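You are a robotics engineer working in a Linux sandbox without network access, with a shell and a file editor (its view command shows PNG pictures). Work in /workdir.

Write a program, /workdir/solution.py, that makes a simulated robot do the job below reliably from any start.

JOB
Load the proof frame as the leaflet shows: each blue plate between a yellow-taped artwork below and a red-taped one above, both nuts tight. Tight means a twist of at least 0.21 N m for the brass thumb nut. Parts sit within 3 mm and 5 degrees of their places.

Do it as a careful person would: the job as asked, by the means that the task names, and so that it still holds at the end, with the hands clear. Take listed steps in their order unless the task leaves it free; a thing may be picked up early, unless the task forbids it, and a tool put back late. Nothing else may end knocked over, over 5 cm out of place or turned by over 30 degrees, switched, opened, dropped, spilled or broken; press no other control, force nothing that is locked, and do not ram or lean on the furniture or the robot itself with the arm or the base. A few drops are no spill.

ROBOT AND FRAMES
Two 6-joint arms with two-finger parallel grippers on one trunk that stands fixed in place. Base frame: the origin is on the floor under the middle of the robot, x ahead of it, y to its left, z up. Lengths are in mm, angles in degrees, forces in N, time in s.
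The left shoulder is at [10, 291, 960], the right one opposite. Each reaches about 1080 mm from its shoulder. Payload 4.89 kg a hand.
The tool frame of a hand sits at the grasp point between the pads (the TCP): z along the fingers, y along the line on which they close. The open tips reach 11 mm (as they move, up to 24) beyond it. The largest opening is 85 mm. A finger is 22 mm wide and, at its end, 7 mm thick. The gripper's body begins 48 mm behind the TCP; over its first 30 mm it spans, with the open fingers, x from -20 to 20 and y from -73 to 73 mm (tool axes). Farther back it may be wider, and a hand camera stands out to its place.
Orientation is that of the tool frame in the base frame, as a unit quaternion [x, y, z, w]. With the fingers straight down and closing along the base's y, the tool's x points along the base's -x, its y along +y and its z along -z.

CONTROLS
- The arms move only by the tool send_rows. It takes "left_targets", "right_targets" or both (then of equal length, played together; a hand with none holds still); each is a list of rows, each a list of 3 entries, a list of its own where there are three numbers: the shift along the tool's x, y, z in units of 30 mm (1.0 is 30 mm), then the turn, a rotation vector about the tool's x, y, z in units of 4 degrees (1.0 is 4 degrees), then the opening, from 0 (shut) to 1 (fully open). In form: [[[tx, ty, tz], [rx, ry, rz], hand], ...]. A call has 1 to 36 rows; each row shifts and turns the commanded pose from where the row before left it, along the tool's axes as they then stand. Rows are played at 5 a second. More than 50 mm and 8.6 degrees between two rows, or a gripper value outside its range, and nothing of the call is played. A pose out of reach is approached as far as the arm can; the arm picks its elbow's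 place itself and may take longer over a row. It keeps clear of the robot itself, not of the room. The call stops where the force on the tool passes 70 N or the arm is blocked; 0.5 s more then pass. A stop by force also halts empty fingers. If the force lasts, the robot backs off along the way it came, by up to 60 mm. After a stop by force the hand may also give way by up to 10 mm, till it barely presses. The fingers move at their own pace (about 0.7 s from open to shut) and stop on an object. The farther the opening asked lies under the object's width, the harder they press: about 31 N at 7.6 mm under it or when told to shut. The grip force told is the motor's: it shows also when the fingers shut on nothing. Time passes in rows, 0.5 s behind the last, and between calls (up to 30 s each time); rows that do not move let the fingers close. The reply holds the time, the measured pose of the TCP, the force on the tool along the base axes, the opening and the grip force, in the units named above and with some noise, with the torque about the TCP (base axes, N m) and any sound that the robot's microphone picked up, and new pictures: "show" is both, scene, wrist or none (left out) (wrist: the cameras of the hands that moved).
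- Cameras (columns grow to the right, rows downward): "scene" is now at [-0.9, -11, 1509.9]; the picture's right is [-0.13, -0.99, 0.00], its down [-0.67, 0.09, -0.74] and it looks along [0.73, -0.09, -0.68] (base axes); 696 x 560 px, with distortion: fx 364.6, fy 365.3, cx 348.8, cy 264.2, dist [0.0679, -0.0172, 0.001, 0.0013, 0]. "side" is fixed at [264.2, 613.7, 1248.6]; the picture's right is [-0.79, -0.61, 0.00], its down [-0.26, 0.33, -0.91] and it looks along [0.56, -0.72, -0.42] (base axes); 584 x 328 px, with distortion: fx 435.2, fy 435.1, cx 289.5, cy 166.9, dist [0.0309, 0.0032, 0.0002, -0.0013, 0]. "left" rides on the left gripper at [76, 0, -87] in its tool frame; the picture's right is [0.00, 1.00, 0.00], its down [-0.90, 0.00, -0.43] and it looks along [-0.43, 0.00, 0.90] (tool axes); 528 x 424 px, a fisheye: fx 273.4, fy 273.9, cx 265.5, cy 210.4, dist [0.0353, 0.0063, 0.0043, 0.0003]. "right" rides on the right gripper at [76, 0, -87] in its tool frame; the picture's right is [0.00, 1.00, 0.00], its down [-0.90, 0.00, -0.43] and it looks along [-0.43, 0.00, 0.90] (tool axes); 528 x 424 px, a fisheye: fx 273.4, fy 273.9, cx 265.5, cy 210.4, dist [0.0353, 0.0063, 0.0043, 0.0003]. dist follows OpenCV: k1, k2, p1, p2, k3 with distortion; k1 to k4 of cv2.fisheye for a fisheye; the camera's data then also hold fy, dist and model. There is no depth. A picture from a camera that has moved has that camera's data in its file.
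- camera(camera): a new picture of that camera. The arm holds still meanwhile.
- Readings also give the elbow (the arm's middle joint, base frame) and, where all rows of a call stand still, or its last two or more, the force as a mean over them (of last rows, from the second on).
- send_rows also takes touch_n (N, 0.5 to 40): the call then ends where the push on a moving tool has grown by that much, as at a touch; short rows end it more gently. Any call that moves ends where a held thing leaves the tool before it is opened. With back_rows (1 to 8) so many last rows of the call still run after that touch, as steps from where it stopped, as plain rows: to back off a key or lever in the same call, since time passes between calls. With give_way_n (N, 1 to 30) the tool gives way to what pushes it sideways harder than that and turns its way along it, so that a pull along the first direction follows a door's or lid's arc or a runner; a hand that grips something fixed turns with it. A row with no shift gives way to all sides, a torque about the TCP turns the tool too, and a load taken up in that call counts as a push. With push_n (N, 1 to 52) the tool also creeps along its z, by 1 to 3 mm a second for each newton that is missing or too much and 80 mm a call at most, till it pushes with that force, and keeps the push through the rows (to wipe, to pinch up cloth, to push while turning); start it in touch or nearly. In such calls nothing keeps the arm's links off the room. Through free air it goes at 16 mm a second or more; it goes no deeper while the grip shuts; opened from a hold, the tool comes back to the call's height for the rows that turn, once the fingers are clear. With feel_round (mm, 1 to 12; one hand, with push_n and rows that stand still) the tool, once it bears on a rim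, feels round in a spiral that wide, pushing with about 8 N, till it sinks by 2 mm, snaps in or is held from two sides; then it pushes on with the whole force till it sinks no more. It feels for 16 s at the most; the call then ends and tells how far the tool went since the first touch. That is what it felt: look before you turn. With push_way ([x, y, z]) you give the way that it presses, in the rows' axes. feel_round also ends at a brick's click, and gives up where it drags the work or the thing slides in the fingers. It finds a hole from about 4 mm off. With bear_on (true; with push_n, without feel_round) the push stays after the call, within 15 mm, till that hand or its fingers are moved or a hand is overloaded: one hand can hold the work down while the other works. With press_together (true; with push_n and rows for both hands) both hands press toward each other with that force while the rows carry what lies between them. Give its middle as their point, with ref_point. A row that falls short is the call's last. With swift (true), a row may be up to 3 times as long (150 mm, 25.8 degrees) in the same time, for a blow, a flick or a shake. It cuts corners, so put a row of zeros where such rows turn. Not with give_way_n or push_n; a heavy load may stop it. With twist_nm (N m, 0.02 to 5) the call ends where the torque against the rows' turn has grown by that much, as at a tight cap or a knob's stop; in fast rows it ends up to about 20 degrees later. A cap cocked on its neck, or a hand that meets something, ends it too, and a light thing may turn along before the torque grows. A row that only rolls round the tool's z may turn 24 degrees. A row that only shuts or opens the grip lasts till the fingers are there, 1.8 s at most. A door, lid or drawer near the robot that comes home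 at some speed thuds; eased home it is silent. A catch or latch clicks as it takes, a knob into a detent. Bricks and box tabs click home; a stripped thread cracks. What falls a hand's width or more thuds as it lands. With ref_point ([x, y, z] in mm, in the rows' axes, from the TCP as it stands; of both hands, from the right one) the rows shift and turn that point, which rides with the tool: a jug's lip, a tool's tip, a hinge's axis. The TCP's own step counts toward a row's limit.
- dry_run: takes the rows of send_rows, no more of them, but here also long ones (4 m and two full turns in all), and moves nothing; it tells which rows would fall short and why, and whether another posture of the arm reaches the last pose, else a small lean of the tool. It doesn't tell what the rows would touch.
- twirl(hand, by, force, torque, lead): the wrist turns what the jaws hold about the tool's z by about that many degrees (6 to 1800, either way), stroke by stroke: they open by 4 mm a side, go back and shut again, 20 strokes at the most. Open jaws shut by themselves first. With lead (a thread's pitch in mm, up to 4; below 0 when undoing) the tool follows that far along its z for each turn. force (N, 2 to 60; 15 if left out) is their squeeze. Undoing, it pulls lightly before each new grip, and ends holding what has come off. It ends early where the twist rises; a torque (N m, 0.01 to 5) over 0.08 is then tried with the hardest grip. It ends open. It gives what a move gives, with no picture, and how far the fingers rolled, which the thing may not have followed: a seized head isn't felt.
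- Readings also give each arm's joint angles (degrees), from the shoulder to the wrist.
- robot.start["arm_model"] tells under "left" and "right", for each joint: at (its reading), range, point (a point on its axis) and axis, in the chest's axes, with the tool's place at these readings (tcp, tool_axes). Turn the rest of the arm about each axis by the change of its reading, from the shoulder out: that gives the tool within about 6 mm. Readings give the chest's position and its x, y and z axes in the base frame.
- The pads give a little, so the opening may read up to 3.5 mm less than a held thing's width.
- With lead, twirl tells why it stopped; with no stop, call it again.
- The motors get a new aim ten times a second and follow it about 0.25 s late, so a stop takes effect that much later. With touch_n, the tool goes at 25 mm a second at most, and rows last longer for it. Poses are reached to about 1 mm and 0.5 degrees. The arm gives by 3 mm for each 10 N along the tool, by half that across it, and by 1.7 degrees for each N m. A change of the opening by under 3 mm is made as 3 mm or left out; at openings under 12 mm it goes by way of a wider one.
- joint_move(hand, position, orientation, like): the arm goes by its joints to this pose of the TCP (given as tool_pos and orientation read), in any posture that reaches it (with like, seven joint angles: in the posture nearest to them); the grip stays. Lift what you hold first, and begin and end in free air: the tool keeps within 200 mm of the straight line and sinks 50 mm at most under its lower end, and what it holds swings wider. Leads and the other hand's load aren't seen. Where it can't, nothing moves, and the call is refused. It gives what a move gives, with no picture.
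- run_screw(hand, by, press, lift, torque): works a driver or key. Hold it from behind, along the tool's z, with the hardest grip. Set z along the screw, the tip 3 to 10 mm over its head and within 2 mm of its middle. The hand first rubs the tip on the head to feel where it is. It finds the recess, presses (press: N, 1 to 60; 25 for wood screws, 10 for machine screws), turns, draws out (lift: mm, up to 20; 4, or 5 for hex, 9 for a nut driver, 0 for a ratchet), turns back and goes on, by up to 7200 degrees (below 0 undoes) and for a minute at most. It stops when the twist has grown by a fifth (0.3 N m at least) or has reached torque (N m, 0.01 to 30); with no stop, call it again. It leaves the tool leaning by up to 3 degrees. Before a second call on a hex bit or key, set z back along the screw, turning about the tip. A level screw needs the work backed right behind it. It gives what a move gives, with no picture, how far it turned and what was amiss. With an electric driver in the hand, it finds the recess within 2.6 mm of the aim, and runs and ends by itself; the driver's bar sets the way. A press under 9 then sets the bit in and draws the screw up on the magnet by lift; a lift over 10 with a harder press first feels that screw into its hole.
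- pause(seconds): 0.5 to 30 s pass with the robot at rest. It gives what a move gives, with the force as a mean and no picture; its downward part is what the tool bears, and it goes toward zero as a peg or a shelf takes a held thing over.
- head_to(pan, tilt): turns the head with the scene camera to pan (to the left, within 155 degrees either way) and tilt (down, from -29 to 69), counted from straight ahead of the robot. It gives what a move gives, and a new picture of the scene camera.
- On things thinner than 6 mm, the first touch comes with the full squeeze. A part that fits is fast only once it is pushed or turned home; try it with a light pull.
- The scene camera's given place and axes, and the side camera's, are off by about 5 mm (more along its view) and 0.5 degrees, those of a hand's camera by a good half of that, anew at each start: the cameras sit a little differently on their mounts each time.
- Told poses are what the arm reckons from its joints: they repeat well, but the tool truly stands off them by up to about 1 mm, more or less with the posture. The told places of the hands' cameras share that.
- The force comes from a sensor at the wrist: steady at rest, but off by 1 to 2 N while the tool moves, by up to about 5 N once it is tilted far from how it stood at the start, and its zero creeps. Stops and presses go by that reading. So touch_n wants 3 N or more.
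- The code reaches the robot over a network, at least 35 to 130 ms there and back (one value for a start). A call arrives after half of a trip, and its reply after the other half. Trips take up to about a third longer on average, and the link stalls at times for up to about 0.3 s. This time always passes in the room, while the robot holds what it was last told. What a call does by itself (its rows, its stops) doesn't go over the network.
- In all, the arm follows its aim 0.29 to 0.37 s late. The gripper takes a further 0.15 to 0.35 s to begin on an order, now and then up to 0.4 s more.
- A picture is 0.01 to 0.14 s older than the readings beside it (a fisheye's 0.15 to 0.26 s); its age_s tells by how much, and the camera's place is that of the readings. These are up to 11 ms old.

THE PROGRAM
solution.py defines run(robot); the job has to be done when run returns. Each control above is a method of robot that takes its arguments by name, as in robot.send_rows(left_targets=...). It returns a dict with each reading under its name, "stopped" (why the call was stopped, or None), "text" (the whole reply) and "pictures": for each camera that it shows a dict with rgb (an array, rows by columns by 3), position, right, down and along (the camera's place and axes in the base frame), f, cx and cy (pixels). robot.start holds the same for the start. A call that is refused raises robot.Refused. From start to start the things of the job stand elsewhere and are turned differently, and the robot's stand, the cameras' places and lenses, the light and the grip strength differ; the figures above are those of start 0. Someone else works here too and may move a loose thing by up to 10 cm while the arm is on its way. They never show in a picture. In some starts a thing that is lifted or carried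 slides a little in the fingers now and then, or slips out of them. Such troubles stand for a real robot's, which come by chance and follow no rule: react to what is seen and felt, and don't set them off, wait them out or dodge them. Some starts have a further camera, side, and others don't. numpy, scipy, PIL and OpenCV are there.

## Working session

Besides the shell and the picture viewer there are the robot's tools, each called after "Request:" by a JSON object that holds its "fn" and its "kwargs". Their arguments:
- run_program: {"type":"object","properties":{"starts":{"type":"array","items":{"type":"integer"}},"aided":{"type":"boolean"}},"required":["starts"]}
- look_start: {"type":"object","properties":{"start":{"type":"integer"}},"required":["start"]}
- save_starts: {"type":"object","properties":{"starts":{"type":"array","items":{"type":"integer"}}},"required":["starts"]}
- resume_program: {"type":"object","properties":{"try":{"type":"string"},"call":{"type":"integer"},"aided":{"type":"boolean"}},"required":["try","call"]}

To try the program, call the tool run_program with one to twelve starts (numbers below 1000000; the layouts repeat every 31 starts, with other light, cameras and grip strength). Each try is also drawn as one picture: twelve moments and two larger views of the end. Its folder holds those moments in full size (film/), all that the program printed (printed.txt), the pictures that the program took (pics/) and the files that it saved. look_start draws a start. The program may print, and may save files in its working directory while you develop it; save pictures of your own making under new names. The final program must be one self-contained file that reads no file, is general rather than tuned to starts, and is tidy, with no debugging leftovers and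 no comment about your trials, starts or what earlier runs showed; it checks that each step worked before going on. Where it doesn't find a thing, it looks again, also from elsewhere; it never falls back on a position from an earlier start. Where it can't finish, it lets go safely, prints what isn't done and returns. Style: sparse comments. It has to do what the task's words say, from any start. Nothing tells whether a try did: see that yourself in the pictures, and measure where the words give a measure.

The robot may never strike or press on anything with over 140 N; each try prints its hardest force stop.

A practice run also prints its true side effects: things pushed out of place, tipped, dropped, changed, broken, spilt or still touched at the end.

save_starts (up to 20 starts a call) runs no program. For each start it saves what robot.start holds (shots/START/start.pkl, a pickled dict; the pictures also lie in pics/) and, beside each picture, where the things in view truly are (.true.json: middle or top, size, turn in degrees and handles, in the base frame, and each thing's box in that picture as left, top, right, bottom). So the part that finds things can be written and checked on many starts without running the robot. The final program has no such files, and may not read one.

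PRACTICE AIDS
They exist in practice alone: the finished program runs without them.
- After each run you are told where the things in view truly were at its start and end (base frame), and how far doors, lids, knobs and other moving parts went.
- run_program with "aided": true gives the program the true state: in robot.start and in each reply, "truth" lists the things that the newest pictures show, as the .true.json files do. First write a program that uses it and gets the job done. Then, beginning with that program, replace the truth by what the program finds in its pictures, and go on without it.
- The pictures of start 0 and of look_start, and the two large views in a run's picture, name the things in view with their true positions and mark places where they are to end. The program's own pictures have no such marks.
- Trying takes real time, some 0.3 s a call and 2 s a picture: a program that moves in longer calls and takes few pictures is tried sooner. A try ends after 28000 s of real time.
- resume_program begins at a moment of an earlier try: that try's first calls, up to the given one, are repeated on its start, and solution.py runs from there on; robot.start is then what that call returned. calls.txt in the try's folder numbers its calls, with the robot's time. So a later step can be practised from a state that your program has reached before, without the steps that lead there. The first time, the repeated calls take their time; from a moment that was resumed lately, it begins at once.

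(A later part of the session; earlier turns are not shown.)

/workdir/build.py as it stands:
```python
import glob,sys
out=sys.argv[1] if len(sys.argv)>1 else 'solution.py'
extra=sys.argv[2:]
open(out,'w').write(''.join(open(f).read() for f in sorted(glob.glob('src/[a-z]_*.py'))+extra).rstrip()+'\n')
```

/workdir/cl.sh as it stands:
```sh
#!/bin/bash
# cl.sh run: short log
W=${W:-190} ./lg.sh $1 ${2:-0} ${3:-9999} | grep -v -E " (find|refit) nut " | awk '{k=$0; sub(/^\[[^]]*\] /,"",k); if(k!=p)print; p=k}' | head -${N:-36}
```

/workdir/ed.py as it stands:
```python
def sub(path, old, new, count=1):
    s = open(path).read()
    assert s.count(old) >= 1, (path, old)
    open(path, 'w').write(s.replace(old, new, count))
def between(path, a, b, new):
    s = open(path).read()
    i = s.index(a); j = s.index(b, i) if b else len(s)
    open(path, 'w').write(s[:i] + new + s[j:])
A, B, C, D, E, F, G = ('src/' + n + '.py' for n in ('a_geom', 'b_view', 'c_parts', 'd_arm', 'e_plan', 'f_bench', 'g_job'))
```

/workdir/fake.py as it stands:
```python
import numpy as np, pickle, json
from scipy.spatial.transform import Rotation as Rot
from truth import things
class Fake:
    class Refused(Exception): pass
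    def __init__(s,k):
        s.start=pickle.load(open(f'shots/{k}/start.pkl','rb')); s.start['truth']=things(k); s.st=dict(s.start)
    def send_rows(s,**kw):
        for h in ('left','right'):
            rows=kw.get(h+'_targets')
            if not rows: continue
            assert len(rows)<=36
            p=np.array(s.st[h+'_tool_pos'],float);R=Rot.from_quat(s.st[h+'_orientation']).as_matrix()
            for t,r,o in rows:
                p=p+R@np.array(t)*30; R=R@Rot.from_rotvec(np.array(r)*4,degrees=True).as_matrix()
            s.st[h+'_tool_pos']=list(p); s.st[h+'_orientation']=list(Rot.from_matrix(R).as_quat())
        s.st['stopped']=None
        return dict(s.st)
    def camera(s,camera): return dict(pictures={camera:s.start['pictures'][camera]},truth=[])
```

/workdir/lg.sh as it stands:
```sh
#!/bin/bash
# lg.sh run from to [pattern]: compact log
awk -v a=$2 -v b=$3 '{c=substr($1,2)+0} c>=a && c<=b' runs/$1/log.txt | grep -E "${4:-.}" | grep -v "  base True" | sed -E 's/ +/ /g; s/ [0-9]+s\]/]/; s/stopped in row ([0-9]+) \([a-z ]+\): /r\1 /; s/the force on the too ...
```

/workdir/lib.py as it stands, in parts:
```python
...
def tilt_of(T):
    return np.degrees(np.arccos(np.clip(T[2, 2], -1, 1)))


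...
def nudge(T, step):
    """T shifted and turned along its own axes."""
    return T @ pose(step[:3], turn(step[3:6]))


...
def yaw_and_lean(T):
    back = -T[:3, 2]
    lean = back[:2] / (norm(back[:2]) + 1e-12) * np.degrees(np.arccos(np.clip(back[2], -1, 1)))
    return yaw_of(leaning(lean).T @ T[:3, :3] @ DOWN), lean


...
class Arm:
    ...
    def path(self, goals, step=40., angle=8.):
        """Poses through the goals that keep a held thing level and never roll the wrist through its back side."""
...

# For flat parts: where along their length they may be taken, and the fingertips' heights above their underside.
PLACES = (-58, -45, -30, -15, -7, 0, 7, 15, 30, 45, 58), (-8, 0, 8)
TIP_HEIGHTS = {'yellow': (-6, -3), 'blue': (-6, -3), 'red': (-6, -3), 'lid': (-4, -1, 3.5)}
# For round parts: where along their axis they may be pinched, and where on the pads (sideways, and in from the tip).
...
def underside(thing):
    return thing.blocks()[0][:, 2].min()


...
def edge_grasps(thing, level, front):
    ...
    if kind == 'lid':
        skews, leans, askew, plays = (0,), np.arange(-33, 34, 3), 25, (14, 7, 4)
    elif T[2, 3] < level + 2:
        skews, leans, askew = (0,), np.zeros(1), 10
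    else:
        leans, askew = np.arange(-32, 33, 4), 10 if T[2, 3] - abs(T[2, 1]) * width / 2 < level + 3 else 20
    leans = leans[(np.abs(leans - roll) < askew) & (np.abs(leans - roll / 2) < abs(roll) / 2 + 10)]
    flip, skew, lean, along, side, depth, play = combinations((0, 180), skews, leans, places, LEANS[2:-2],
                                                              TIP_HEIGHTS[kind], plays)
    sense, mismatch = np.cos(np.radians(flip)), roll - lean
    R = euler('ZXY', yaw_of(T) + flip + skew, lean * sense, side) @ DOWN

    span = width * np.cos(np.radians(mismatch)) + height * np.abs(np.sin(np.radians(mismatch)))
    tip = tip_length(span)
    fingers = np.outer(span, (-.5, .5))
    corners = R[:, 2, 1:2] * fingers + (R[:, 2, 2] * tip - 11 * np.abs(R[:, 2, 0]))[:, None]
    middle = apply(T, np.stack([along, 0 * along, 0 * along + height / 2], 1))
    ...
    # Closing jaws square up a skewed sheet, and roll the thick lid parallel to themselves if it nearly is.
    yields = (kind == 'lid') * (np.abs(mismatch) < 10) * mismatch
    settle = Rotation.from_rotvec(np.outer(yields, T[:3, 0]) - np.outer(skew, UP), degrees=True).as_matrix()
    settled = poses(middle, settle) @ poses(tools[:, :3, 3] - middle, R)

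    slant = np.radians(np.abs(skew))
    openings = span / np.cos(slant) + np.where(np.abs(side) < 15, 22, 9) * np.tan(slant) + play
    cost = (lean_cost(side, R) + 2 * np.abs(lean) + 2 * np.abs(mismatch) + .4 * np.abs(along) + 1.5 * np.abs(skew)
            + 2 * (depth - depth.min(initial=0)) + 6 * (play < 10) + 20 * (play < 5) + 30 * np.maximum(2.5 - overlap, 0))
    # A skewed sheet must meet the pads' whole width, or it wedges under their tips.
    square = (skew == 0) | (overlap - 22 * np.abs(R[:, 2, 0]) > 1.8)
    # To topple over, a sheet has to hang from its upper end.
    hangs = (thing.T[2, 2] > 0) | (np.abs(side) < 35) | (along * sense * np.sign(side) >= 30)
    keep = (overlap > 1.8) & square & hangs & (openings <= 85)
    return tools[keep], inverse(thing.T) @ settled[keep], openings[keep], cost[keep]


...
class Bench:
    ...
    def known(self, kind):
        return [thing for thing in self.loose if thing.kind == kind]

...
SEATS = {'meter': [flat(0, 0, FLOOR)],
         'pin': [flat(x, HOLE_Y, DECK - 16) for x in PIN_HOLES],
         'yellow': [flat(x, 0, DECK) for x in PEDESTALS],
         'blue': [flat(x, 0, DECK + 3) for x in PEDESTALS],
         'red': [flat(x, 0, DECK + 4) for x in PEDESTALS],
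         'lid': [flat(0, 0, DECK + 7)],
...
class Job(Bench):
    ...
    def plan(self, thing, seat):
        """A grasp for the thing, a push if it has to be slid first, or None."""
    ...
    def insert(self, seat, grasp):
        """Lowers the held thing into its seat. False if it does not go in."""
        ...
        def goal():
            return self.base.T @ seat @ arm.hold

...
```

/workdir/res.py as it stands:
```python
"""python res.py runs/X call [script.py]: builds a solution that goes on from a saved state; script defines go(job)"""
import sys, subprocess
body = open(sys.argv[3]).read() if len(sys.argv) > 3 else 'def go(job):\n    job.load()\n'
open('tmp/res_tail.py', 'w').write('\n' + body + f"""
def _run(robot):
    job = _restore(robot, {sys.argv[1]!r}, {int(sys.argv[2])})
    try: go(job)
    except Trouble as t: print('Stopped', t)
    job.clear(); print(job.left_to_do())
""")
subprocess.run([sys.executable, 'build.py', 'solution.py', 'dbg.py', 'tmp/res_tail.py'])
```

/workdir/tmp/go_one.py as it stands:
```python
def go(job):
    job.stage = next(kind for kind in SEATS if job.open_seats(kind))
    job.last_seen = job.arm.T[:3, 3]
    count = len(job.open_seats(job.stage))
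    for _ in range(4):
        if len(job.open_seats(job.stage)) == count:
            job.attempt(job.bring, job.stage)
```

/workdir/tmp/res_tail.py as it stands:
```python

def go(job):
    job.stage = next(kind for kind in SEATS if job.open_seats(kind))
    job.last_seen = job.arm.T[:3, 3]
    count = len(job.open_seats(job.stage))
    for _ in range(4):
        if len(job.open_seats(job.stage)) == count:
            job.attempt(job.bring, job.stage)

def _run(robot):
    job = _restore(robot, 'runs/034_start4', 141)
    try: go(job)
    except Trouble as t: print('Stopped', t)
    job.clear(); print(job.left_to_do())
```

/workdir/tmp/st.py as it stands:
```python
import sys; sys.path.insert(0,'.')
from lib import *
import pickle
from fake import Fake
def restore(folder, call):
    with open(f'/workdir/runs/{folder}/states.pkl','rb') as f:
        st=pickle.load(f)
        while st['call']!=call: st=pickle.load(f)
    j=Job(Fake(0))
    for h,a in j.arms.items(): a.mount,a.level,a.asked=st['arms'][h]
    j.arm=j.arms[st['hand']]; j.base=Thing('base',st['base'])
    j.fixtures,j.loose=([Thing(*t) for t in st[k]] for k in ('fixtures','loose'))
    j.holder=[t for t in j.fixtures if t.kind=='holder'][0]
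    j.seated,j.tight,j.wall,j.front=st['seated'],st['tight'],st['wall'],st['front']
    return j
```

```bash
cd /workdir && ./cl.sh 043_start15; python res.py runs/034_start2 240 tmp/go_one.py
```

```text
[395 p2] == bring lid
[395 p2] SWEEP ('lid',)
[399 p4] find lid ['[ 748.8 -281 806.3] y92.2 t2.3 s0.69']
[401 p5] find lid ['[ 744.1 -284.4 777.6] y92.6 t10.8 s0.63']
[401 p5] plan lid [ 744.1 -284.4 777.6] y92.6 t10.8 -> right c41 [ 741.7 -284.6 792.3] y-87 l[-9 -0.4] o70 hold[ 0.4 0 14.9] goal [ 700.2 -195.2 753.8] y89.9 t0 end [ 700.2 -194.9 768.7] y-9
[405 p7] refit lid [ 738.6 -287.7 782.1] y91 t19.8 d [-2.9 4.8 5.5] [-8.8 5.6 -0.2] 0.0
[409 p9] refit lid [ 750 -279.6 748.1] y92.2 t16.1 d [ 3.6 -0.5 -30.3] [-5.4 1.7 0 ] 0.58
[409 p9] find lid ['[ 749.9 -279.5 746.1] y92.2 t14.1 s0.62']
[409 p9] find lid ['[ 750.2 -279.9 748.1] y92.2 t12.3 s0.70', '[ 752.2 -254.5 792.3] y92.4 t3 s0.57', '[ 752.4 -267.9 794.1] y92.3 t5.3 s0.54']
[409 p9] refit lid [ 750 -279.6 747.7] y92.2 t15 d [-0.1 -0.5 1.5] [-1 0.4 0.2] 0.56
[409 p9] refit lid [ 750 -279.6 747.7] y92.2 t15 d [ 0.3 0.3 -0.4] [-2.8 0.3 0.1] 0.56
[409 p9] refit lid [ 754.1 -263.3 795.4] y91.9 t11.4 d [-9 -1.6 2.8] [-9.1 -1 -0.6] 0.19
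[409 p9] refit lid [ 754.2 -266.8 794.5] y91.9 t9.9 d [ 1 -1.8 0.5] [-14.5 -1.3 -0.4] 0.17
[409 p9] plan lid [ 750 -279.6 748.1] y92.2 t16.1 -> right c51 [ 744.6 -279.8 767.9] y-88 l[-15 -0.6] o70 hold[ 0.1 0 20.6] goal [ 700.2 -195.2 753.8] y-90.1 t0 end [ 700.2 -195.3 774.3] y90
[413 p9] {'touch_n': 3} [745.9, -279.6, 766.1] F [0.4, -0.1, 1.1] op 70.5 r9 touch
[418 p10] took lid op 56 hold [-0.1 0 20.6]
[418 p10] SET ASIDE
[422 p10] {'touch_n': 4} [701.2, -195.3, 774.9] F [-0.3, 0.4, -0.2] op 56 r21 touch
[424 p10] == bring lid
[424 p10] plan lid [ 700.2 -195.2 753.8] y-90.1 t0 -> right c7 [ 700.2 -195.2 769.6] y90 l[0 0] o70 hold[ 0 0 15.8] goal [ 817 -275.8 775.8] y92.9 t0 end [ 817 -275.8 791.6] y-87 l[0 0]
[429 p12] refit lid [ 701.5 -195.5 753.1] y-89.9 t0.7 d [ 0.3 1.3 -0.7] [ 0.2 -0.6 0.2] 0.93
[429 p12] plan lid [ 701.1 -196.4 753.8] y-89.5 t0 -> right c7 [ 701.1 -196.4 769.6] y90 l[0 0] o70 hold[ 0 0 15.8] goal [ 817.2 -275.2 775.8] y92.8 t0 end [ 817.2 -275.2 791.6] y-87 l[0 0]
[436 p13] took lid op 56 hold [-0.5 0 15.7]
[440 p14] base False [ 817.2 -275.2 739.8] y92.8 t0.0
[447 p15] {'touch_n': 4.5} [817.2, -276.3, 816.8] F [0.6, 0.3, -1.7] op 56 r5 touch
[448 p15] insert True err [ 4.4 0.6 -4.6] [ 0.2 -0.6 2.9]
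[452 p16] lies_right lid True [ 1 0.2 0 ]
[453 p16] end 288 cpu 52
```

Request:
{"fn": "resume_program", "kwargs": {"try": "034_start2", "call": 240}}

```text
start 2: the program ran to its end; ended at 586 s after 49 calls; force stops 0; side effects: none; picture: runs/044_start2/film.png
truly, at the start (base frame, mm): proof frame base middle [834.0, -142.0, 771.0], turned -91.0 degrees; yellow-taped lower artwork middle [689.0, 252.0, 755.0], turned -97.0 degrees; red-taped upper artwork middle [924.0, 215.0, 755.0], turned -88.0 degrees; small blue test plate middle [822.0, 218.0, 754.0], turned -96.0 degrees; register pin middle [700.0, 77.0, 757.0], turned -90.0 degrees; register pin middle [700.0, 32.0, 757.0], turned -90.0 degrees; yellow-taped lower artwork middle [891.0, -434.0, 755.0], turned -90.0 degrees; red-taped upper artwork middle [809.0, -457.0, 755.0], turned -90.0 degrees; small blue test plate middle [695.0, -455.0, 754.0], turned -92.0 degrees; register pin middle [700.0, -13.0, 757.0], turned -90.0 degrees; register pin middle [700.0, -58.0, 757.0], turned -90.0 degrees; orange light meter middle [735.0, -112.0, 750.0], turned 49.0 degrees; clear pressure lid middle [940.0, -100.0, 758.0], turned -90.0 degrees; brass thumb nut middle [668.0, -158.0, 747.0], turned 167.0 degrees; brass thumb nut middle [735.0, -201.0, 747.0], turned -79.0 degrees
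truly, at the end (base frame, mm): proof frame base middle [834.0, -142.0, 771.0], turned -91.0 degrees; yellow-taped lower artwork middle [835.0, -47.0, 770.0], turned -91.0 degrees; red-taped upper artwork middle [835.0, -48.0, 774.0], turned -91.0 degrees; small blue test plate middle [834.0, -48.0, 772.0], turned -91.0 degrees; register pin middle [852.0, 14.0, 770.0], turned -178.0 degrees; register pin middle [850.0, -108.0, 770.0], turned -46.0 degrees; yellow-taped lower artwork middle [832.0, -237.0, 770.0], turned -91.0 degrees; red-taped upper artwork middle [809.0, -457.0, 755.0], turned -90.0 degrees; small blue test plate middle [832.0, -237.0, 772.0], turned -91.0 degrees; register pin middle [849.0, -177.0, 770.0], turned -136.0 degrees; register pin middle [848.0, -298.0, 770.0], turned -60.0 degrees; orange light meter middle [834.0, -142.0, 763.0], turned 137.0 degrees; clear pressure lid middle [938.0, -100.0, 758.0], turned -89.0 degrees; brass thumb nut middle [668.0, -158.0, 747.0], turned 167.0 degrees; brass thumb nut middle [735.0, -201.0, 747.0], turned -79.0 degrees
['1 x red-taped artwork', '1 x lid', '2 x thumb nut', 'tightening 2 x thumb nut']
```

```bash
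cd /workdir && ./cl.sh 044_start2; python res.py runs/034_start4 141 tmp/go_one.py
```

```text
[242 p2] == bring red
[242 p2] SWEEP ('red',)
[244 p3] find red ['[ 809.8 -457.6 752.4] y-90.4 t0.3 s0.93', '[881.3 25.8 758 ] y-89.2 t40 s0.89']
[244 p3] refit red [ 809.9 -457.7 752.3] y-90.4 t0.3 d [ 1.2 0.1 -0.8] [-0.4 -0.2 -0.2] 0.93
[244 p3] plan red [881.3 25.8 758 ] y-89.2 t40 -> left c122 [881.5 83.8 784.8] y-89 l[0 0] o54 hold[-58.1 -15.2 1.5] goal [858.2 235.8 754.2] y-90 t0 end [843 293.9 755.7] y-90 l[-90 0.6]
[246 p4] refit red [881.2 25.3 758.6] y-89.5 t40.5 d [ 0.5 -0.5 0.3] [-0.5 -0.1 -0.5] 0.86
[250 p6] refit red [881.2 25.2 758.5] y-89.4 t40.4 d [ 0.5 -0.5 0.3] [-0.3 -0.2 -0.5] 0.9
[250 p6] plan red [881.2 25.2 758.5] y-89.4 t40.4 -> left c122 [881.6 83.2 785 ] y-89 l[0 0] o54 hold[-58 -15.5 1.5] goal [858.2 235.8 754.2] y-90 t0 end [842.7 293.8 755.7] y-90 l[-90 -0.1]
[258 p7] took red op 2.8 hold [-57.6 -16.5 1.5]
[258 p7] SET ASIDE
[261 p7] {'touch_n': 4} [869.6, 293.1, 796.2] F [-0.5, -0.5, 1.4] op 2.8 r20 touch
[264 p7] == bring red
[264 p7] plan red [858.2 235.8 754.2] y-90 t0 -> left c15 [858.2 235.8 771 ] y90 l[0 0] o70 hold[ 0 0 16.8] goal [835.4 -46.8 773.2] y-90.9 t0 end [835.4 -46.8 790 ] y89 l[0 0]
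[267 p8] refit red [859.6 239.1 751.6] y-92.3 t38.9 d [-3.3 1.4 -2.6] [-36 14.8 2.4] 0.08
[272 p10] refit red [860.8 239 749.3] y-91.8 t30.8 d [-3.2 2.5 -5 ] [30.1 -6.4 -0.2] 0.1
[272 p10] find red ['[882.3 233.2 754.2] y-115.8 t0.2 s1.00']
[272 p10] find red ['[882.6 233.3 754.7] y-115.9 t0.5 s1.00']
[272 p10] refit red [882.5 233.2 754.3] y-115.9 t0.1 d [-0.1 0.1 0 ] [ 0.3 -0.1 -0.1] 1.0
[272 p10] refit red [882.5 233.2 754.3] y-115.9 t0.1 d [ 0.1 -0.1 -0.4] [-0.3 0.1 0 ] 1.0
[272 p10] plan red [882.5 233.2 754.3] y-115.9 t0.1 -> left c38 [882.5 233.2 768 ] y64 l[0 0] o70 hold[0 0 13.7] goal [835.4 -46.8 773.2] y-90.9 t0 end [835.4 -46.7 787 ] y89 l[0.1 0.1]
[279 p11] refit red [882.3 233.4 783.2] y-115.9 t0.2 d [-0.3 -0.3 0 ] [-0.2 -0.2 0 ] 1.0
[279 p11] took red op 56 hold [ 0.5 0.3 13.9]
[283 p12] refit red [835.4 -46.6 808.2] y-91.2 t0.1 d [0 0 -0.1] [ 0.1 0 0 ] 0.99
[285 p12] {'touch_n': 4.5} [835.7, -47, 792.7] F [0.3, -0.4, 2] op 56 r15 touch
[285 p12] insert True err [-0.4 0 5.5] [0 0.1 -0.3]
[288 p13] refit red [835 -46.8 773.3] y-90.8 t0.9 d [ 0.1 -0.3 0 ] [0.8 0.2 0.2] 1.0
[288 p13] lies_right red True [ 0.1 -0.3 0 ]
[289 p13] end 178 cpu 18
```

Request:
{"fn": "resume_program", "kwargs": {"try": "034_start4", "call": 141}}

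```text
start 4: the program ran to its end; ended at 652 s after 83 calls; force stops 0; side effects: none; picture: runs/045_start4/film.png
truly, at the start (base frame, mm): proof frame base middle [814.0, -143.0, 771.0], turned -85.0 degrees; yellow-taped lower artwork middle [709.0, 174.0, 755.0], turned -90.0 degrees; red-taped upper artwork middle [1005.0, 149.0, 741.0], turned -105.0 degrees; small blue test plate middle [792.0, 202.0, 754.0], turned -93.0 degrees; register pin middle [700.0, 27.0, 757.0], turned -90.0 degrees; register pin middle [700.0, -18.0, 757.0], turned -90.0 degrees; yellow-taped lower artwork middle [905.0, -485.0, 755.0], turned -90.0 degrees; red-taped upper artwork middle [790.0, -505.0, 755.0], turned -88.0 degrees; small blue test plate middle [683.0, -499.0, 754.0], turned -89.0 degrees; register pin middle [700.0, -63.0, 757.0], turned -90.0 degrees; register pin middle [700.0, -108.0, 757.0], turned -90.0 degrees; orange light meter middle [665.0, -157.0, 750.0], turned -125.0 degrees; clear pressure lid middle [940.0, -150.0, 758.0], turned -90.0 degrees; brass thumb nut middle [664.0, -221.0, 747.0], turned -79.0 degrees; brass thumb nut middle [658.0, -302.0, 747.0], turned -96.0 degrees
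truly, at the end (base frame, mm): proof frame base middle [814.0, -143.0, 771.0], turned -85.0 degrees; yellow-taped lower artwork middle [709.0, 174.0, 755.0], turned -90.0 degrees; red-taped upper artwork middle [1005.0, 149.0, 741.0], turned -105.0 degrees; small blue test plate middle [792.0, 202.0, 754.0], turned -93.0 degrees; register pin middle [817.0, 14.0, 770.0], turned -114.0 degrees; register pin middle [828.0, -107.0, 770.0], turned -40.0 degrees; yellow-taped lower artwork middle [894.0, -307.0, 760.0], turned -84.0 degrees; red-taped upper artwork middle [790.0, -505.0, 755.0], turned -88.0 degrees; small blue test plate middle [683.0, -499.0, 754.0], turned -89.0 degrees; register pin middle [833.0, -175.0, 770.0], turned -130.0 degrees; register pin middle [844.0, -297.0, 770.0], turned -55.0 degrees; orange light meter middle [815.0, -143.0, 763.0], turned 149.0 degrees; clear pressure lid middle [940.0, -150.0, 758.0], turned -90.0 degrees; brass thumb nut middle [664.0, -221.0, 747.0], turned -79.0 degrees; brass thumb nut middle [658.0, -302.0, 747.0], turned -96.0 degrees; red mesh tin middle [755.0, 690.0, 749.0], turned -90.0 degrees
Trying again: there is no way to get at the yellow-taped artwork
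Trying again: there is no way to get at the yellow-taped artwork
Trying again: there is no way to get at the yellow-taped artwork
Trying again: there is no way to get at the yellow-taped artwork
['2 x yellow-taped artwork', '2 x blue plate', '2 x red-taped artwork', '1 x lid', '2 x thumb nut', 'tightening 2 x thumb nut']
```

```bash
cd /workdir && ./cl.sh 045_start4
```

```text
[143 p2] == bring yellow
[143 p2] SWEEP ('yellow',)
[145 p3] find yellow ['[ 893 -305.8 766.8] y-83.9 t170.9 s1.00', '[707.3 172 760.6] y-89.3 t6 s0.83']
[145 p3] find blue ['[ 643.9 -398.9 803 ] y0 t16.8 s0.78']
[145 p3] NO PLAN
[147 p4] refit yellow [ 894.2 -307.5 764.4] y-83.9 t170.4 d [ 1.8 -0.7 2.5] [ 0.5 0 0 ] 1.0
[151 p6] refit yellow [ 893.7 -306.8 764.9] y-84.3 t170.3 d [ 1.1 -0.3 2 ] [0.5 0.8 0.2] 0.97
[151 p6] NO PLAN
[151 p6] plan yellow [ 893.7 -306.8 764.9] y-84.3 t170.3 -> right c93 [ 895.7 -324.4 776.2] y-84 l[ 1.2 -11.9] o63 hold[ 17.9 -2.1 -10.8] goal [ 865.2 -485.4 757 ] y90 t180 end [ 863.1 -467.
[151 p6] NO PLAN
[155 p8] refit lid [ 939.5 -149.5 754.7] y90.1 t0.3 d [-0.4 0.7 0.6] [ 0.2 0.2 -0.1] 0.81
[155 p8] NO PLAN
[157 p9] refit yellow [ 893.7 -307.6 764.2] y-83.7 t170.2 d [0.8 0.2 0.6] [ 0.2 -1.4 -0.3] 1.0
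[161 p11] refit yellow [ 893.5 -307.1 764.7] y-84.3 t169.6 d [0.2 0.2 0.1] [ 0.7 -0.1 0 ] 1.0
[161 p11] NO PLAN
[161 p11] plan yellow [ 893.5 -307.1 764.7] y-84.3 t169.6 -> right c138 [ 896.2 -330.8 776.9] y96 l[-2.5 24.9] o63 hold[ 24.1 -2.4 -11.5] goal [ 865.2 -485.4 757 ] y-90 t180 end [ 867.6 -509
[161 p11] TROUBLE there is no way to get at the yellow-taped artwork
[161 p11] RECOVER
[163 p12] find yellow ['[ 893.8 -307.6 764.8] y-83.6 t169.4 s1.00']
[163 p12] refit yellow [ 893.8 -307.6 764.8] y-83.6 t169.4 d [ 0.5 -0.2 0 ] [ 0.2 -1.7 -0.4] 1.0
[163 p12] find blue ['[ 682.8 -499.9 752.1] y-88.4 t0.5 s1.00']
[163 p12] find red ['[ 790.6 -505.3 753.3] y-88.4 t0.6 s0.93']
[163 p12] refit red [ 790.6 -505.3 753.3] y-88.4 t0.6 d [-1.4 -0.2 0.8] [0.3 0.2 0 ] 0.93
[163 p12] == bring yellow
[163 p12] plan yellow [ 893.8 -307.6 764.8] y-83.6 t169.4 -> right c139 [ 899.9 -359.4 775.7] y96 l[-3.4 29.8] o70 hold[ 52 -2.4 -11.3] goal [ 865.2 -485.4 757 ] y-90 t180 end [ 867.6 -537.5
[166 p13] refit yellow [ 893.2 -306.7 766.5] y-84.1 t167.6 d [-1 0.1 -1.8] [ 1.8 0 0.5] 0.71
[171 p15] refit yellow [ 893.6 -307 764.6] y-84.2 t169.4 d [-0.5 0.1 0.1] [0 1.7 0.4] 0.96
[171 p15] NO PLAN
[171 p15] plan yellow [ 893.6 -307 764.6] y-84.2 t169.4 -> right c129 [ 896.3 -330.8 776.7] y96 l[-2.5 24.9] o63 hold[ 24.1 -2.4 -11.4] goal [ 865.2 -485.4 757 ] y-90 t180 end [ 867.6 -509.6
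[171 p15] NO PLAN
[175 p17] refit lid [ 939.8 -149.8 753.9] y-89.8 t0.2 d [ 0 -0.1 -0.1] [-0.2 -0.1 0 ] 0.81
[175 p17] NO PLAN
[177 p18] refit yellow [ 893.8 -307.5 765 ] y-83.7 t170.2 d [ 0.4 -0.3 -0.3] [-0.8 -1.2 -0.3] 1.0
[181 p20] refit yellow [ 893.6 -306.8 764.8] y-84.3 t169.8 d [-0.2 0 -0.2] [-0.4 -0.1 0.1] 0.99
[181 p20] NO PLAN
[181 p20] plan yellow [ 893.6 -306.8 764.8] y-84.3 t169.8 -> right c97 [ 895.6 -324.4 775.9] y-84 l[ 1.2 -11.9] o70 hold[ 17.8 -2.2 -10.6] goal [ 865.2 -485.4 757 ] y90 t180 end [ 863 -467.7
```

```bash
cd /workdir && cat > tmp/p6.py <<'E'
import sys; sys.path.insert(0,'.')
from ed import *
sub(E, "TIP_HEIGHTS = {'yellow': (-6, -3), 'blue': (-6, -3), 'red': (-6, -3), 'lid': (-4, -1, 3.5)}", "TIP_HEIGHTS = (-6, -3, -1, .6), (-4, -1, 3.5)")
sub(E, "TIP_HEIGHTS[kind], plays)", "TIP_HEIGHTS[kind == 'lid'], plays)")
sub(E, "# For flat parts: where along their length they may be taken, and the fingertips' heights above their underside.", "# For sheets and for the lid: where along their length they may be taken, and the tips' heights above their underside.")
sub(E, "            + 2 * (depth - depth.min(initial=0)) + 6 * (play < 10) + 20 * (play < 5) + 30 * np.maximum(2.5 - overlap, 0))", "            + 2 * (depth - depth.min(initial=0)) + 40 * (depth > -2) * (kind != 'lid')\n            + 6 * (play < 10) + 20 * (play < 5) + 30 * np.maximum(2.5 - overlap, 0))")
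E
python tmp/p6.py; python build.py lib.py; cat > tmp/t4.py <<'E'
from st import *
import time
np.set_printoptions(precision=1,suppress=True)
j=restore('045_start4',163); j.stage='yellow'
t=[t for t in j.known('yellow') if t.T[0,3]>850][0]; T0=t.T
for d in ((0,0,0,0,0,0),(0,0,.5,0,0,0),(0,0,-.5,1,0,0),(0,.5,.3,-1,0,0),(0,0,1,0,0,0)):
    t.T=nudge(T0,np.array(d,float)); t0=time.time()
    g=j.plan(t,SEATS['yellow'][0]); print(d,g and (g.hand,round(g.cost),g.tool[:3,3],yaw_and_lean(g.tool),round(g.opening),g.hold[:3,3],g.goal[:3,3],tilt_of(g.goal)),round(time.time()-t0))
E
timeout 500 python tmp/t4.py | sed 's/np.float64//g; s/array//g'; timeout 300 python t_plan.py 0 7 | cut -c1-420
```

```text
(0, 0, 0, 0, 0, 0) ('right', 138, ([ 898.4, -367.2,  779.5]), ((-83.15227180693701), ([-7.2, -6.9])), 70, ([ 59.6,  -0.8, -15.6]), ([ 865.2, -485.4,  757. ]), (180.0)) 9
(0, 0, 0.5, 0, 0, 0) ('right', 138, ([ 898.5, -367.2,  779. ]), ((-83.15227180693701), ([-7.2, -6.9])), 70, ([ 59.6,  -0.8, -15.6]), ([ 865.2, -485.4,  757. ]), (180.0)) 9
(0, 0, -0.5, 1, 0, 0) ('right', 140, ([ 898.4, -367.2,  779.5]), ((-83.15227180693701), ([-7.2, -6.9])), 70, ([ 59.5,  -1. , -15.1]), ([ 865.2, -485.4,  757. ]), (180.0)) 10
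(0, 0.5, 0.3, -1, 0, 0) ('right', 136, ([ 897.8, -367.3,  779.6]), ((-83.15227180693701), ([-7.2, -6.9])), 70, ([ 59.6,  -0.5, -16.1]), ([ 865.2, -485.4,  757. ]), (180.0)) 8
(0, 0, 1, 0, 0, 0) ('right', 138, ([ 898.5, -367.2,  778.5]), ((-83.15227180693701), ([-7.2, -6.9])), 70, ([ 59.6,  -0.8, -15.6]), ([ 865.2, -485.4,  757. ]), (180.0)) 9
0 meter R | pin R R R R | yellow R R | blue R L | red L R | lid R | nut R R 15
7 meter R | pin R R R R | yellow R R | blue R L | red PUSHl[[959. 202.] -91->[972. 201.] -103] PUSHl[[972. 201.] -103->[975. 236.] -88] relayL63[y92 l-0,12 x-55 o70]->[910. 185.] L R | lid R | nut R R 28
```

```bash
cd /workdir && sed -i 's/range(4)/range(5)/' tmp/go_one.py && python res.py runs/034_start4 141 tmp/go_one.py
```

```text
(no output)
```

Request:
{"fn": "resume_program", "kwargs": {"try": "034_start4", "call": 141}}

```text
start 4: the program ran to its end; ended at 454 s after 70 calls; force stops 0; side effects: none; picture: runs/046_start4/film.png
truly, at the start (base frame, mm): proof frame base middle [814.0, -143.0, 771.0], turned -85.0 degrees; yellow-taped lower artwork middle [709.0, 174.0, 755.0], turned -90.0 degrees; red-taped upper artwork middle [1005.0, 149.0, 741.0], turned -105.0 degrees; small blue test plate middle [792.0, 202.0, 754.0], turned -93.0 degrees; register pin middle [700.0, 27.0, 757.0], turned -90.0 degrees; register pin middle [700.0, -18.0, 757.0], turned -90.0 degrees; yellow-taped lower artwork middle [905.0, -485.0, 755.0], turned -90.0 degrees; red-taped upper artwork middle [790.0, -505.0, 755.0], turned -88.0 degrees; small blue test plate middle [683.0, -499.0, 754.0], turned -89.0 degrees; register pin middle [700.0, -63.0, 757.0], turned -90.0 degrees; register pin middle [700.0, -108.0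, 757.0], turned -90.0 degrees; orange light meter middle [665.0, -157.0, 750.0], turned -125.0 degrees; clear pressure lid middle [940.0, -150.0, 758.0], turned -90.0 degrees; brass thumb nut middle [664.0, -221.0, 747.0], turned -79.0 degrees; brass thumb nut middle [658.0, -302.0, 747.0], turned -96.0 degrees
truly, at the end (base frame, mm): proof frame base middle [814.0, -143.0, 771.0], turned -85.0 degrees; yellow-taped lower artwork middle [709.0, 174.0, 755.0], turned -90.0 degrees; red-taped upper artwork middle [1005.0, 149.0, 741.0], turned -105.0 degrees; small blue test plate middle [792.0, 202.0, 754.0], turned -93.0 degrees; register pin middle [817.0, 14.0, 770.0], turned -114.0 degrees; register pin middle [828.0, -107.0, 770.0], turned -40.0 degrees; yellow-taped lower artwork middle [823.0, -238.0, 770.0], turned -85.0 degrees; red-taped upper artwork middle [790.0, -505.0, 755.0], turned -88.0 degrees; small blue test plate middle [683.0, -499.0, 754.0], turned -89.0 degrees; register pin middle [833.0, -175.0, 770.0], turned -130.0 degrees; register pin middle [844.0, -297.0, 770.0], turned -55.0 degrees; orange light meter middle [815.0, -143.0, 763.0], turned 149.0 degrees; clear pressure lid middle [940.0, -150.0, 758.0], turned -90.0 degrees; brass thumb nut middle [664.0, -221.0, 747.0], turned -79.0 degrees; brass thumb nut middle [658.0, -302.0, 747.0], turned -96.0 degrees; red mesh tin middle [755.0, 690.0, 749.0], turned -90.0 degrees
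Trying again: the yellow-taped artwork is not where it was
['1 x yellow-taped artwork', '2 x blue plate', '2 x red-taped artwork', '1 x lid', '2 x thumb nut', 'tightening 2 x thumb nut']
```

```bash
cd /workdir && N=60 W=170 ./cl.sh 046_start4 | grep -v refit; python res.py runs/034_start12 362 tmp/go_one.py
```

```text
[143 p2] == bring yellow
[143 p2] SWEEP ('yellow',)
[145 p3] find yellow ['[ 893.1 -306.4 766 ] y-84 t170.7 s1.00', '[707.5 173.6 759.4] y-89.9 t6.4 s0.82']
[145 p3] find red ['[995.3 138.8 749.2] y-105.4 t1.3 s1.00']
[145 p3] plan yellow [ 893.1 -306.4 766 ] y-84 t170.7 -> right c126 [ 897.1 -366.1 782.6] y-84 l[-7.3 -6.8] o70 hold[ 60 -0.4 -16.2] goal [ 865.2 -485.4 757 ] y90 t180 en
[153 p6] plan yellow [ 893.6 -306.8 764.6] y-84.3 t169.5 -> right c129 [ 897.5 -366.6 781.1] y-84 l[-7.3 -6.8] o70 hold[ 60.1 -0.7 -15.6] goal [ 865.2 -485.4 757 ] y90 t1
[160 p7] took yellow op 56 hold [ 60.1 -0.7 -15.7]
[160 p7] SET ASIDE
[164 p7] {'touch_n': 4} [865.8, -425.2, 776] F [-1.5, 0.2, 1] op 56 r20 touch
[166 p7] == bring yellow
[166 p7] plan yellow [ 865.2 -485.4 757 ] y90 t180 -> right c95 [ 865.2 -421.7 769.8] y90 l[0 45] o70 hold[ 63.8 0 -12.8] goal [ 865.2 -485.4 754 ] y90 t0 end [ 865.2 -42
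[170 p8] plan yellow [ 865.4 -485.2 759.2] y89.6 t179.3 -> right c97 [ 865.8 -421 771.4] y90 l[ 0.3 45 ] o70 hold[ 64.1 0.1 -12.5] goal [ 865.2 -485.4 754 ] y90 t0 end [ 
[178 p9] took yellow op 56 hold [ 64.6 0.1 -12.7]
[178 p9] SET ASIDE
[183 p9] == bring yellow
[183 p9] plan yellow [ 865.2 -485.4 754 ] y90 t0 -> right c47 [ 865.2 -474.3 770.1] y90 l[0 16] o63 hold[11.2 0 16.1] goal [ 823.3 -237.2 769 ] y-84.9 t0 end [ 824.3 -248
[186 p10] TROUBLE the yellow-taped artwork is not where it was
[186 p10] RECOVER
[189 p11] find yellow ['[ 863 -539.5 753.1] y90.5 t10.3 s1.00']
[189 p11] find blue ['[ 682.6 -499.5 752.8] y-88.4 t0.9 s1.00']
[189 p11] find red ['[ 790.2 -505.2 753.3] y-88.3 t0.4 s1.00']
[189 p11] == bring yellow
[189 p11] plan yellow [ 863 -539.5 753.1] y90.5 t10.3 -> right c61 [ 862.6 -490.1 777.2] y90 l[-0.2 20 ] o70 hold[52.8 0.1 14.9] goal [ 823.3 -237.2 769 ] y-84.9 t0 end [
[192 p12] plan yellow [ 863 -539 752.3] y90.4 t10.2 -> right c61 [ 862.7 -489.6 776.4] y90 l[-0.1 20 ] o70 hold[52.8 0.1 15 ] goal [ 823.3 -237.2 769 ] y-84.9 t0 end [ 82
[200 p13] took yellow op 56 hold [53 -0.2 15.6]
[207 p14] {'touch_n': 4.5} [827.5, -291.5, 784.9] F [1.8, -0.5, 1.3] op 56 r16 touch
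[207 p14] insert True err [ 1.3 -0.6 0.6] [0.3 0 0.2]
[210 p15] lies_right yellow True [1 0.3 0.3]
[211 p15] end 264 cpu 46
```

Request:
{"fn": "resume_program", "kwargs": {"try": "034_start12", "call": 362}}

```text
start 12: the program ran to its end; ended at 818 s after 23 calls; force stops 0; side effects: none; picture: runs/047_start12/film.png
truly, at the start (base frame, mm): proof frame base middle [833.0, -157.0, 771.0], turned -93.0 degrees; yellow-taped lower artwork middle [673.0, 198.0, 755.0], turned -82.0 degrees; red-taped upper artwork middle [904.0, 170.0, 755.0], turned -94.0 degrees; small blue test plate middle [817.0, 205.0, 754.0], turned -91.0 degrees; register pin middle [700.0, 27.0, 757.0], turned -90.0 degrees; register pin middle [700.0, -18.0, 757.0], turned -90.0 degrees; yellow-taped lower artwork middle [908.0, -501.0, 755.0], turned -91.0 degrees; red-taped upper artwork middle [807.0, -501.0, 755.0], turned -96.0 degrees; small blue test plate middle [676.0, -468.0, 754.0], turned -94.0 degrees; register pin middle [700.0, -63.0, 757.0], turned -90.0 degrees; register pin middle [700.0, -108.0, 757.0], turned -90.0 degrees; orange light meter middle [693.0, -179.0, 750.0], turned 123.0 degrees; clear pressure lid middle [940.0, -150.0, 758.0], turned -90.0 degrees; brass thumb nut middle [710.0, -246.0, 747.0], turned -129.0 degrees; brass thumb nut middle [674.0, -326.0, 747.0], turned -87.0 degrees
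truly, at the end (base frame, mm): proof frame base middle [833.0, -157.0, 771.0], turned -93.0 degrees; yellow-taped lower artwork middle [770.0, -30.0, 749.0], turned -94.0 degrees; red-taped upper artwork middle [904.0, 170.0, 755.0], turned -94.0 degrees; small blue test plate middle [817.0, 205.0, 754.0], turned -91.0 degrees; register pin middle [858.0, -2.0, 770.0], turned 171.0 degrees; register pin middle [851.0, -124.0, 770.0], turned -48.0 degrees; yellow-taped lower artwork middle [828.0, -252.0, 770.0], turned -93.0 degrees; red-taped upper artwork middle [807.0, -501.0, 755.0], turned -96.0 degrees; small blue test plate middle [676.0, -468.0, 754.0], turned -94.0 degrees; register pin middle [847.0, -192.0, 770.0], turned -139.0 degrees; register pin middle [840.0, -314.0, 770.0], turned -64.0 degrees; orange light meter middle [833.0, -156.0, 763.0], turned -46.0 degrees; clear pressure lid middle [940.0, -150.0, 758.0], turned -90.0 degrees; brass thumb nut middle [710.0, -246.0, 747.0], turned -129.0 degrees; brass thumb nut middle [674.0, -326.0, 747.0], turned -87.0 degrees; red mesh tin middle [755.0, 690.0, 749.0], turned -90.0 degrees
['1 x yellow-taped artwork', '2 x blue plate', '2 x red-taped artwork', '1 x lid', '2 x thumb nut', 'tightening 2 x thumb nut']
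```

```bash
cd /workdir && N=60 W=170 ./cl.sh 047_start12 | grep -v refit; python res.py runs/034_start13 249 tmp/go_one.py
```

```text
[364 p2] == bring yellow
[364 p2] plan yellow [ 908.1 -501.6 753.9] y-90.7 t0.4 -> right c43 [ 908.1 -496.2 770.1] y89 l[ 0.3 20 ] o70 hold[-5.4 0.1 16.2] goal [ 828.1 -251.3 768.9] y-93.2 t0 end
[367 p3] plan yellow [ 908.1 -500.9 753.8] y-90.9 t0.5 -> right c43 [ 908.2 -495.5 770.1] y89 l[ 0.3 20 ] o70 hold[-5.5 0.1 16.2] goal [ 828.1 -251.3 768.9] y-93.2 t0 end
[375 p4] took yellow op 55.9 hold [-5.9 0.1 15.8]
[381 p5] {'touch_n': 4.5} [828.3, -246.4, 785.1] F [-1.3, 0.1, 1] op 55.9 r17 touch
[381 p5] insert True err [ 0.8 -0.2 0.5] [ 0 0.1 0 ]
[384 p6] lies_right yellow True [0.2 0.7 0.3]
[385 p6] end 45 cpu 3
```

Request:
{"fn": "resume_program", "kwargs": {"try": "034_start13", "call": 249}}

```text
start 13: the program ran to its end; ended at 1149 s after 212 calls; force stops 0; side effects: none; picture: runs/048_start13/film.png
truly, at the start (base frame, mm): proof frame base middle [823.0, -138.0, 771.0], turned -92.0 degrees; yellow-taped lower artwork middle [689.0, 206.0, 755.0], turned -89.0 degrees; red-taped upper artwork middle [893.0, 164.0, 755.0], turned -89.0 degrees; small blue test plate middle [811.0, 168.0, 754.0], turned -90.0 degrees; register pin middle [700.0, 27.0, 757.0], turned -90.0 degrees; register pin middle [700.0, -18.0, 757.0], turned -90.0 degrees; yellow-taped lower artwork middle [926.0, -503.0, 755.0], turned -92.0 degrees; red-taped upper artwork middle [821.0, -497.0, 755.0], turned -90.0 degrees; small blue test plate middle [691.0, -505.0, 754.0], turned -81.0 degrees; register pin middle [700.0, -63.0, 757.0], turned -90.0 degrees; register pin middle [700.0, -108.0, 757.0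], turned -90.0 degrees; orange light meter middle [657.0, -237.0, 750.0], turned -58.0 degrees; clear pressure lid middle [940.0, -150.0, 758.0], turned -90.0 degrees; brass thumb nut middle [701.0, -163.0, 747.0], turned -46.0 degrees; brass thumb nut middle [726.0, -380.0, 747.0], turned -96.0 degrees
truly, at the end (base frame, mm): proof frame base middle [823.0, -138.0, 771.0], turned -92.0 degrees; yellow-taped lower artwork middle [714.0, 185.0, 755.0], turned 90.0 degrees; red-taped upper artwork middle [905.0, 219.0, 755.0], turned -64.0 degrees; small blue test plate middle [811.0, 168.0, 754.0], turned -90.0 degrees; register pin middle [846.0, 17.0, 770.0], turned -167.0 degrees; register pin middle [840.0, -105.0, 770.0], turned -47.0 degrees; yellow-taped lower artwork middle [819.0, -233.0, 770.0], turned -92.0 degrees; red-taped upper artwork middle [823.0, -497.0, 755.0], turned -89.0 degrees; small blue test plate middle [691.0, -505.0, 754.0], turned -81.0 degrees; register pin middle [833.0, -295.0, 770.0], turned -53.0 degrees; orange light meter middle [823.0, -139.0, 763.0], turned 36.0 degrees; clear pressure lid middle [928.0, 43.0, 764.0], turned -137.0 degrees; brass thumb nut middle [701.0, -163.0, 747.0], turned -46.0 degrees; brass thumb nut middle [726.0, -380.0, 747.0], turned -96.0 degrees; red mesh tin middle [755.0, 690.0, 749.0], turned -90.0 degrees
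['1 x yellow-taped artwork', '2 x blue plate', '2 x red-taped artwork', '1 x lid', '2 x thumb nut', 'tightening 2 x thumb nut']
```

```bash
cd /workdir && N=60 W=170 ./cl.sh 048_start13 | grep -v refit
```

```text
[251 p2] == bring yellow
[251 p2] plan yellow [706.6 175.2 753.2] y-90.2 t0.2 -> right c22 [706.6 175.2 767 ] y90 l[0 0] o70 hold[ 0 0 13.7] goal [826.9 -43.3 768.4] y-92.3 t0 end [826.9 -43.3 78
[254 p3] plan yellow [706.8 175.2 753.4] y-90.1 t0.6 -> right c23 [706.8 175.2 766.9] y90 l[0 0] o70 hold[0 0.1 13.5] goal [826.9 -43.3 768.4] y-92.3 t0 end [827 -43.3 78
[262 p4] took yellow op 56.1 hold [ 0.3 0 13.4]
[266 p5] base False [ 823.1 -138.2 739.4] y-92.3 t0.0
[271 p6] {'touch_n': 4.5} [827, -44, 808.8] F [-0.3, 0, 1.9] op 56.1 r4 touch
[275 p7] base False [ 823.3 -138.2 739.4] y-92.2 t0.0
[280 p8] {'touch_n': 4.5} [827.4, -44.3, 808.8] F [-0.1, 0.5, 1.9] op 56.1 r4 touch
[281 p8] {'push_n': 9, 'feel_round': 6} [825.2, -38.8, 799.4] F [-0.6, 0.3, 0.9] op 56.1 r6 it sank and bears again, or is held from two sides
[284 p9] base False [ 823.5 -138.4 739.4] y-92.2 t0.0
[289 p10] {'touch_n': 4.5} [827.2, -44.2, 797.1] F [0.4, 0.2, 1.3] op 56.1 r10 touch
[292 p10] insert False err [ 0.4 -0.3 34.2] [-0.2 0 0.1]
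[292 p10] SET ASIDE
[297 p10] {'touch_n': 4} [713.5, 185.5, 766.8] F [-0.7, -0.2, 0.8] op 56.1 r20 touch
[299 p10] == bring yellow
[299 p10] plan yellow [713.8 184.8 753.4] y90.1 t0 -> right c22 [713.8 184.8 767.2] y-90 l[0 0] o70 hold[ 0 0 13.8] goal [827.1 -43.7 768.4] y-92.2 t0 end [827.1 -43.7 78
[303 p11] plan yellow [713.5 184.7 753.4] y90.3 t0.2 -> right c22 [713.5 184.7 767.2] y-90 l[0 0] o70 hold[ 0 0 13.8] goal [827.1 -43.7 768.4] y-92.2 t0 end [827.1 -43.8 
[311 p12] took yellow op 56.1 hold [ 0 0 13.9]
[317 p13] {'touch_n': 4.5} [826.8, -43.9, 797.3] F [0.3, -0.3, 2.2] op 56.1 r11 touch
[323 p14] {'touch_n': 4.5} [827.3, -43.7, 797.9] F [-0.3, 0.3, 2.7] op 56.1 r11 touch
[329 p15] {'touch_n': 4.5} [826.6, -43.5, 797.4] F [0.3, 0.7, 2.4] op 56.1 r11 touch
[332 p15] insert False err [-0.3 -0.5 35.6] [0 -0.1 -0.3]
[332 p15] SET ASIDE
[337 p15] {'touch_n': 4} [714.3, 185.4, 767.8] F [-0.4, -0.1, 0.9] op 56.1 r20 touch
[339 p15] == bring yellow
[339 p15] plan yellow [713.8 184.8 753.4] y90.1 t0 -> right c22 [713.8 184.8 767.2] y-90 l[0 0] o70 hold[ 0 0 13.8] goal [826.8 -43.7 768.4] y-92.2 t0 end [826.8 -43.7 78
[343 p16] plan yellow [714.2 185.1 753.6] y90.3 t0.3 -> right c23 [714.2 185.1 767.3] y-90 l[0 0] o70 hold[ 0 0.1 13.7] goal [826.8 -43.7 768.4] y-92.2 t0 end [826.9 -43.
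[351 p17] took yellow op 56.1 hold [ 0.3 0.1 13.6]
[357 p18] {'touch_n': 4.5} [826.7, -44.4, 797.8] F [0.3, 0.2, 2.4] op 56.1 r10 touch
[363 p19] {'touch_n': 4.5} [826.9, -44.1, 797.8] F [1, 0.7, 2.3] op 56.1 r10 touch
[369 p20] {'touch_n': 4.5} [826.6, -44, 797.5] F [1.1, 0.8, 2.5] op 56.1 r10 touch
[372 p20] insert False err [-0.3 0.1 35 ] [ 0 -0.3 0.1]
[372 p20] SET ASIDE
[377 p20] {'touch_n': 4} [713.9, 185, 771] F [0.2, 0.1, 0.8] op 56.1 r19 touch
[379 p20] == bring yellow
[379 p20] plan yellow [713.8 184.8 753.4] y90.1 t0 -> right c22 [713.8 184.8 767.2] y-90 l[0 0] o70 hold[ 0 0 13.8] goal [827 -43.7 768.4] y-92.2 t0 end [827 -43.7 782.2]
[383 p21] plan yellow [713.8 184.5 753.4] y90.3 t0.2 -> right c22 [713.8 184.5 767.2] y-90 l[0 0] o70 hold[ 0 0 13.7] goal [827 -43.7 768.4] y-92.2 t0 end [827 -43.7 782.
[391 p22] took yellow op 56.1 hold [-0.5 0 13.9]
[397 p23] {'touch_n': 4.5} [827.1, -43.3, 797.6] F [-0.7, -0.5, 2.1] op 56.1 r13 touch
[398 p23] {'push_n': 9, 'feel_round': 3.5} [827.6, -41.2, 797.6] F [0.1, -1.5, 2.3] op 56.1 r6 it sank and bears again, or is held from two sides
```

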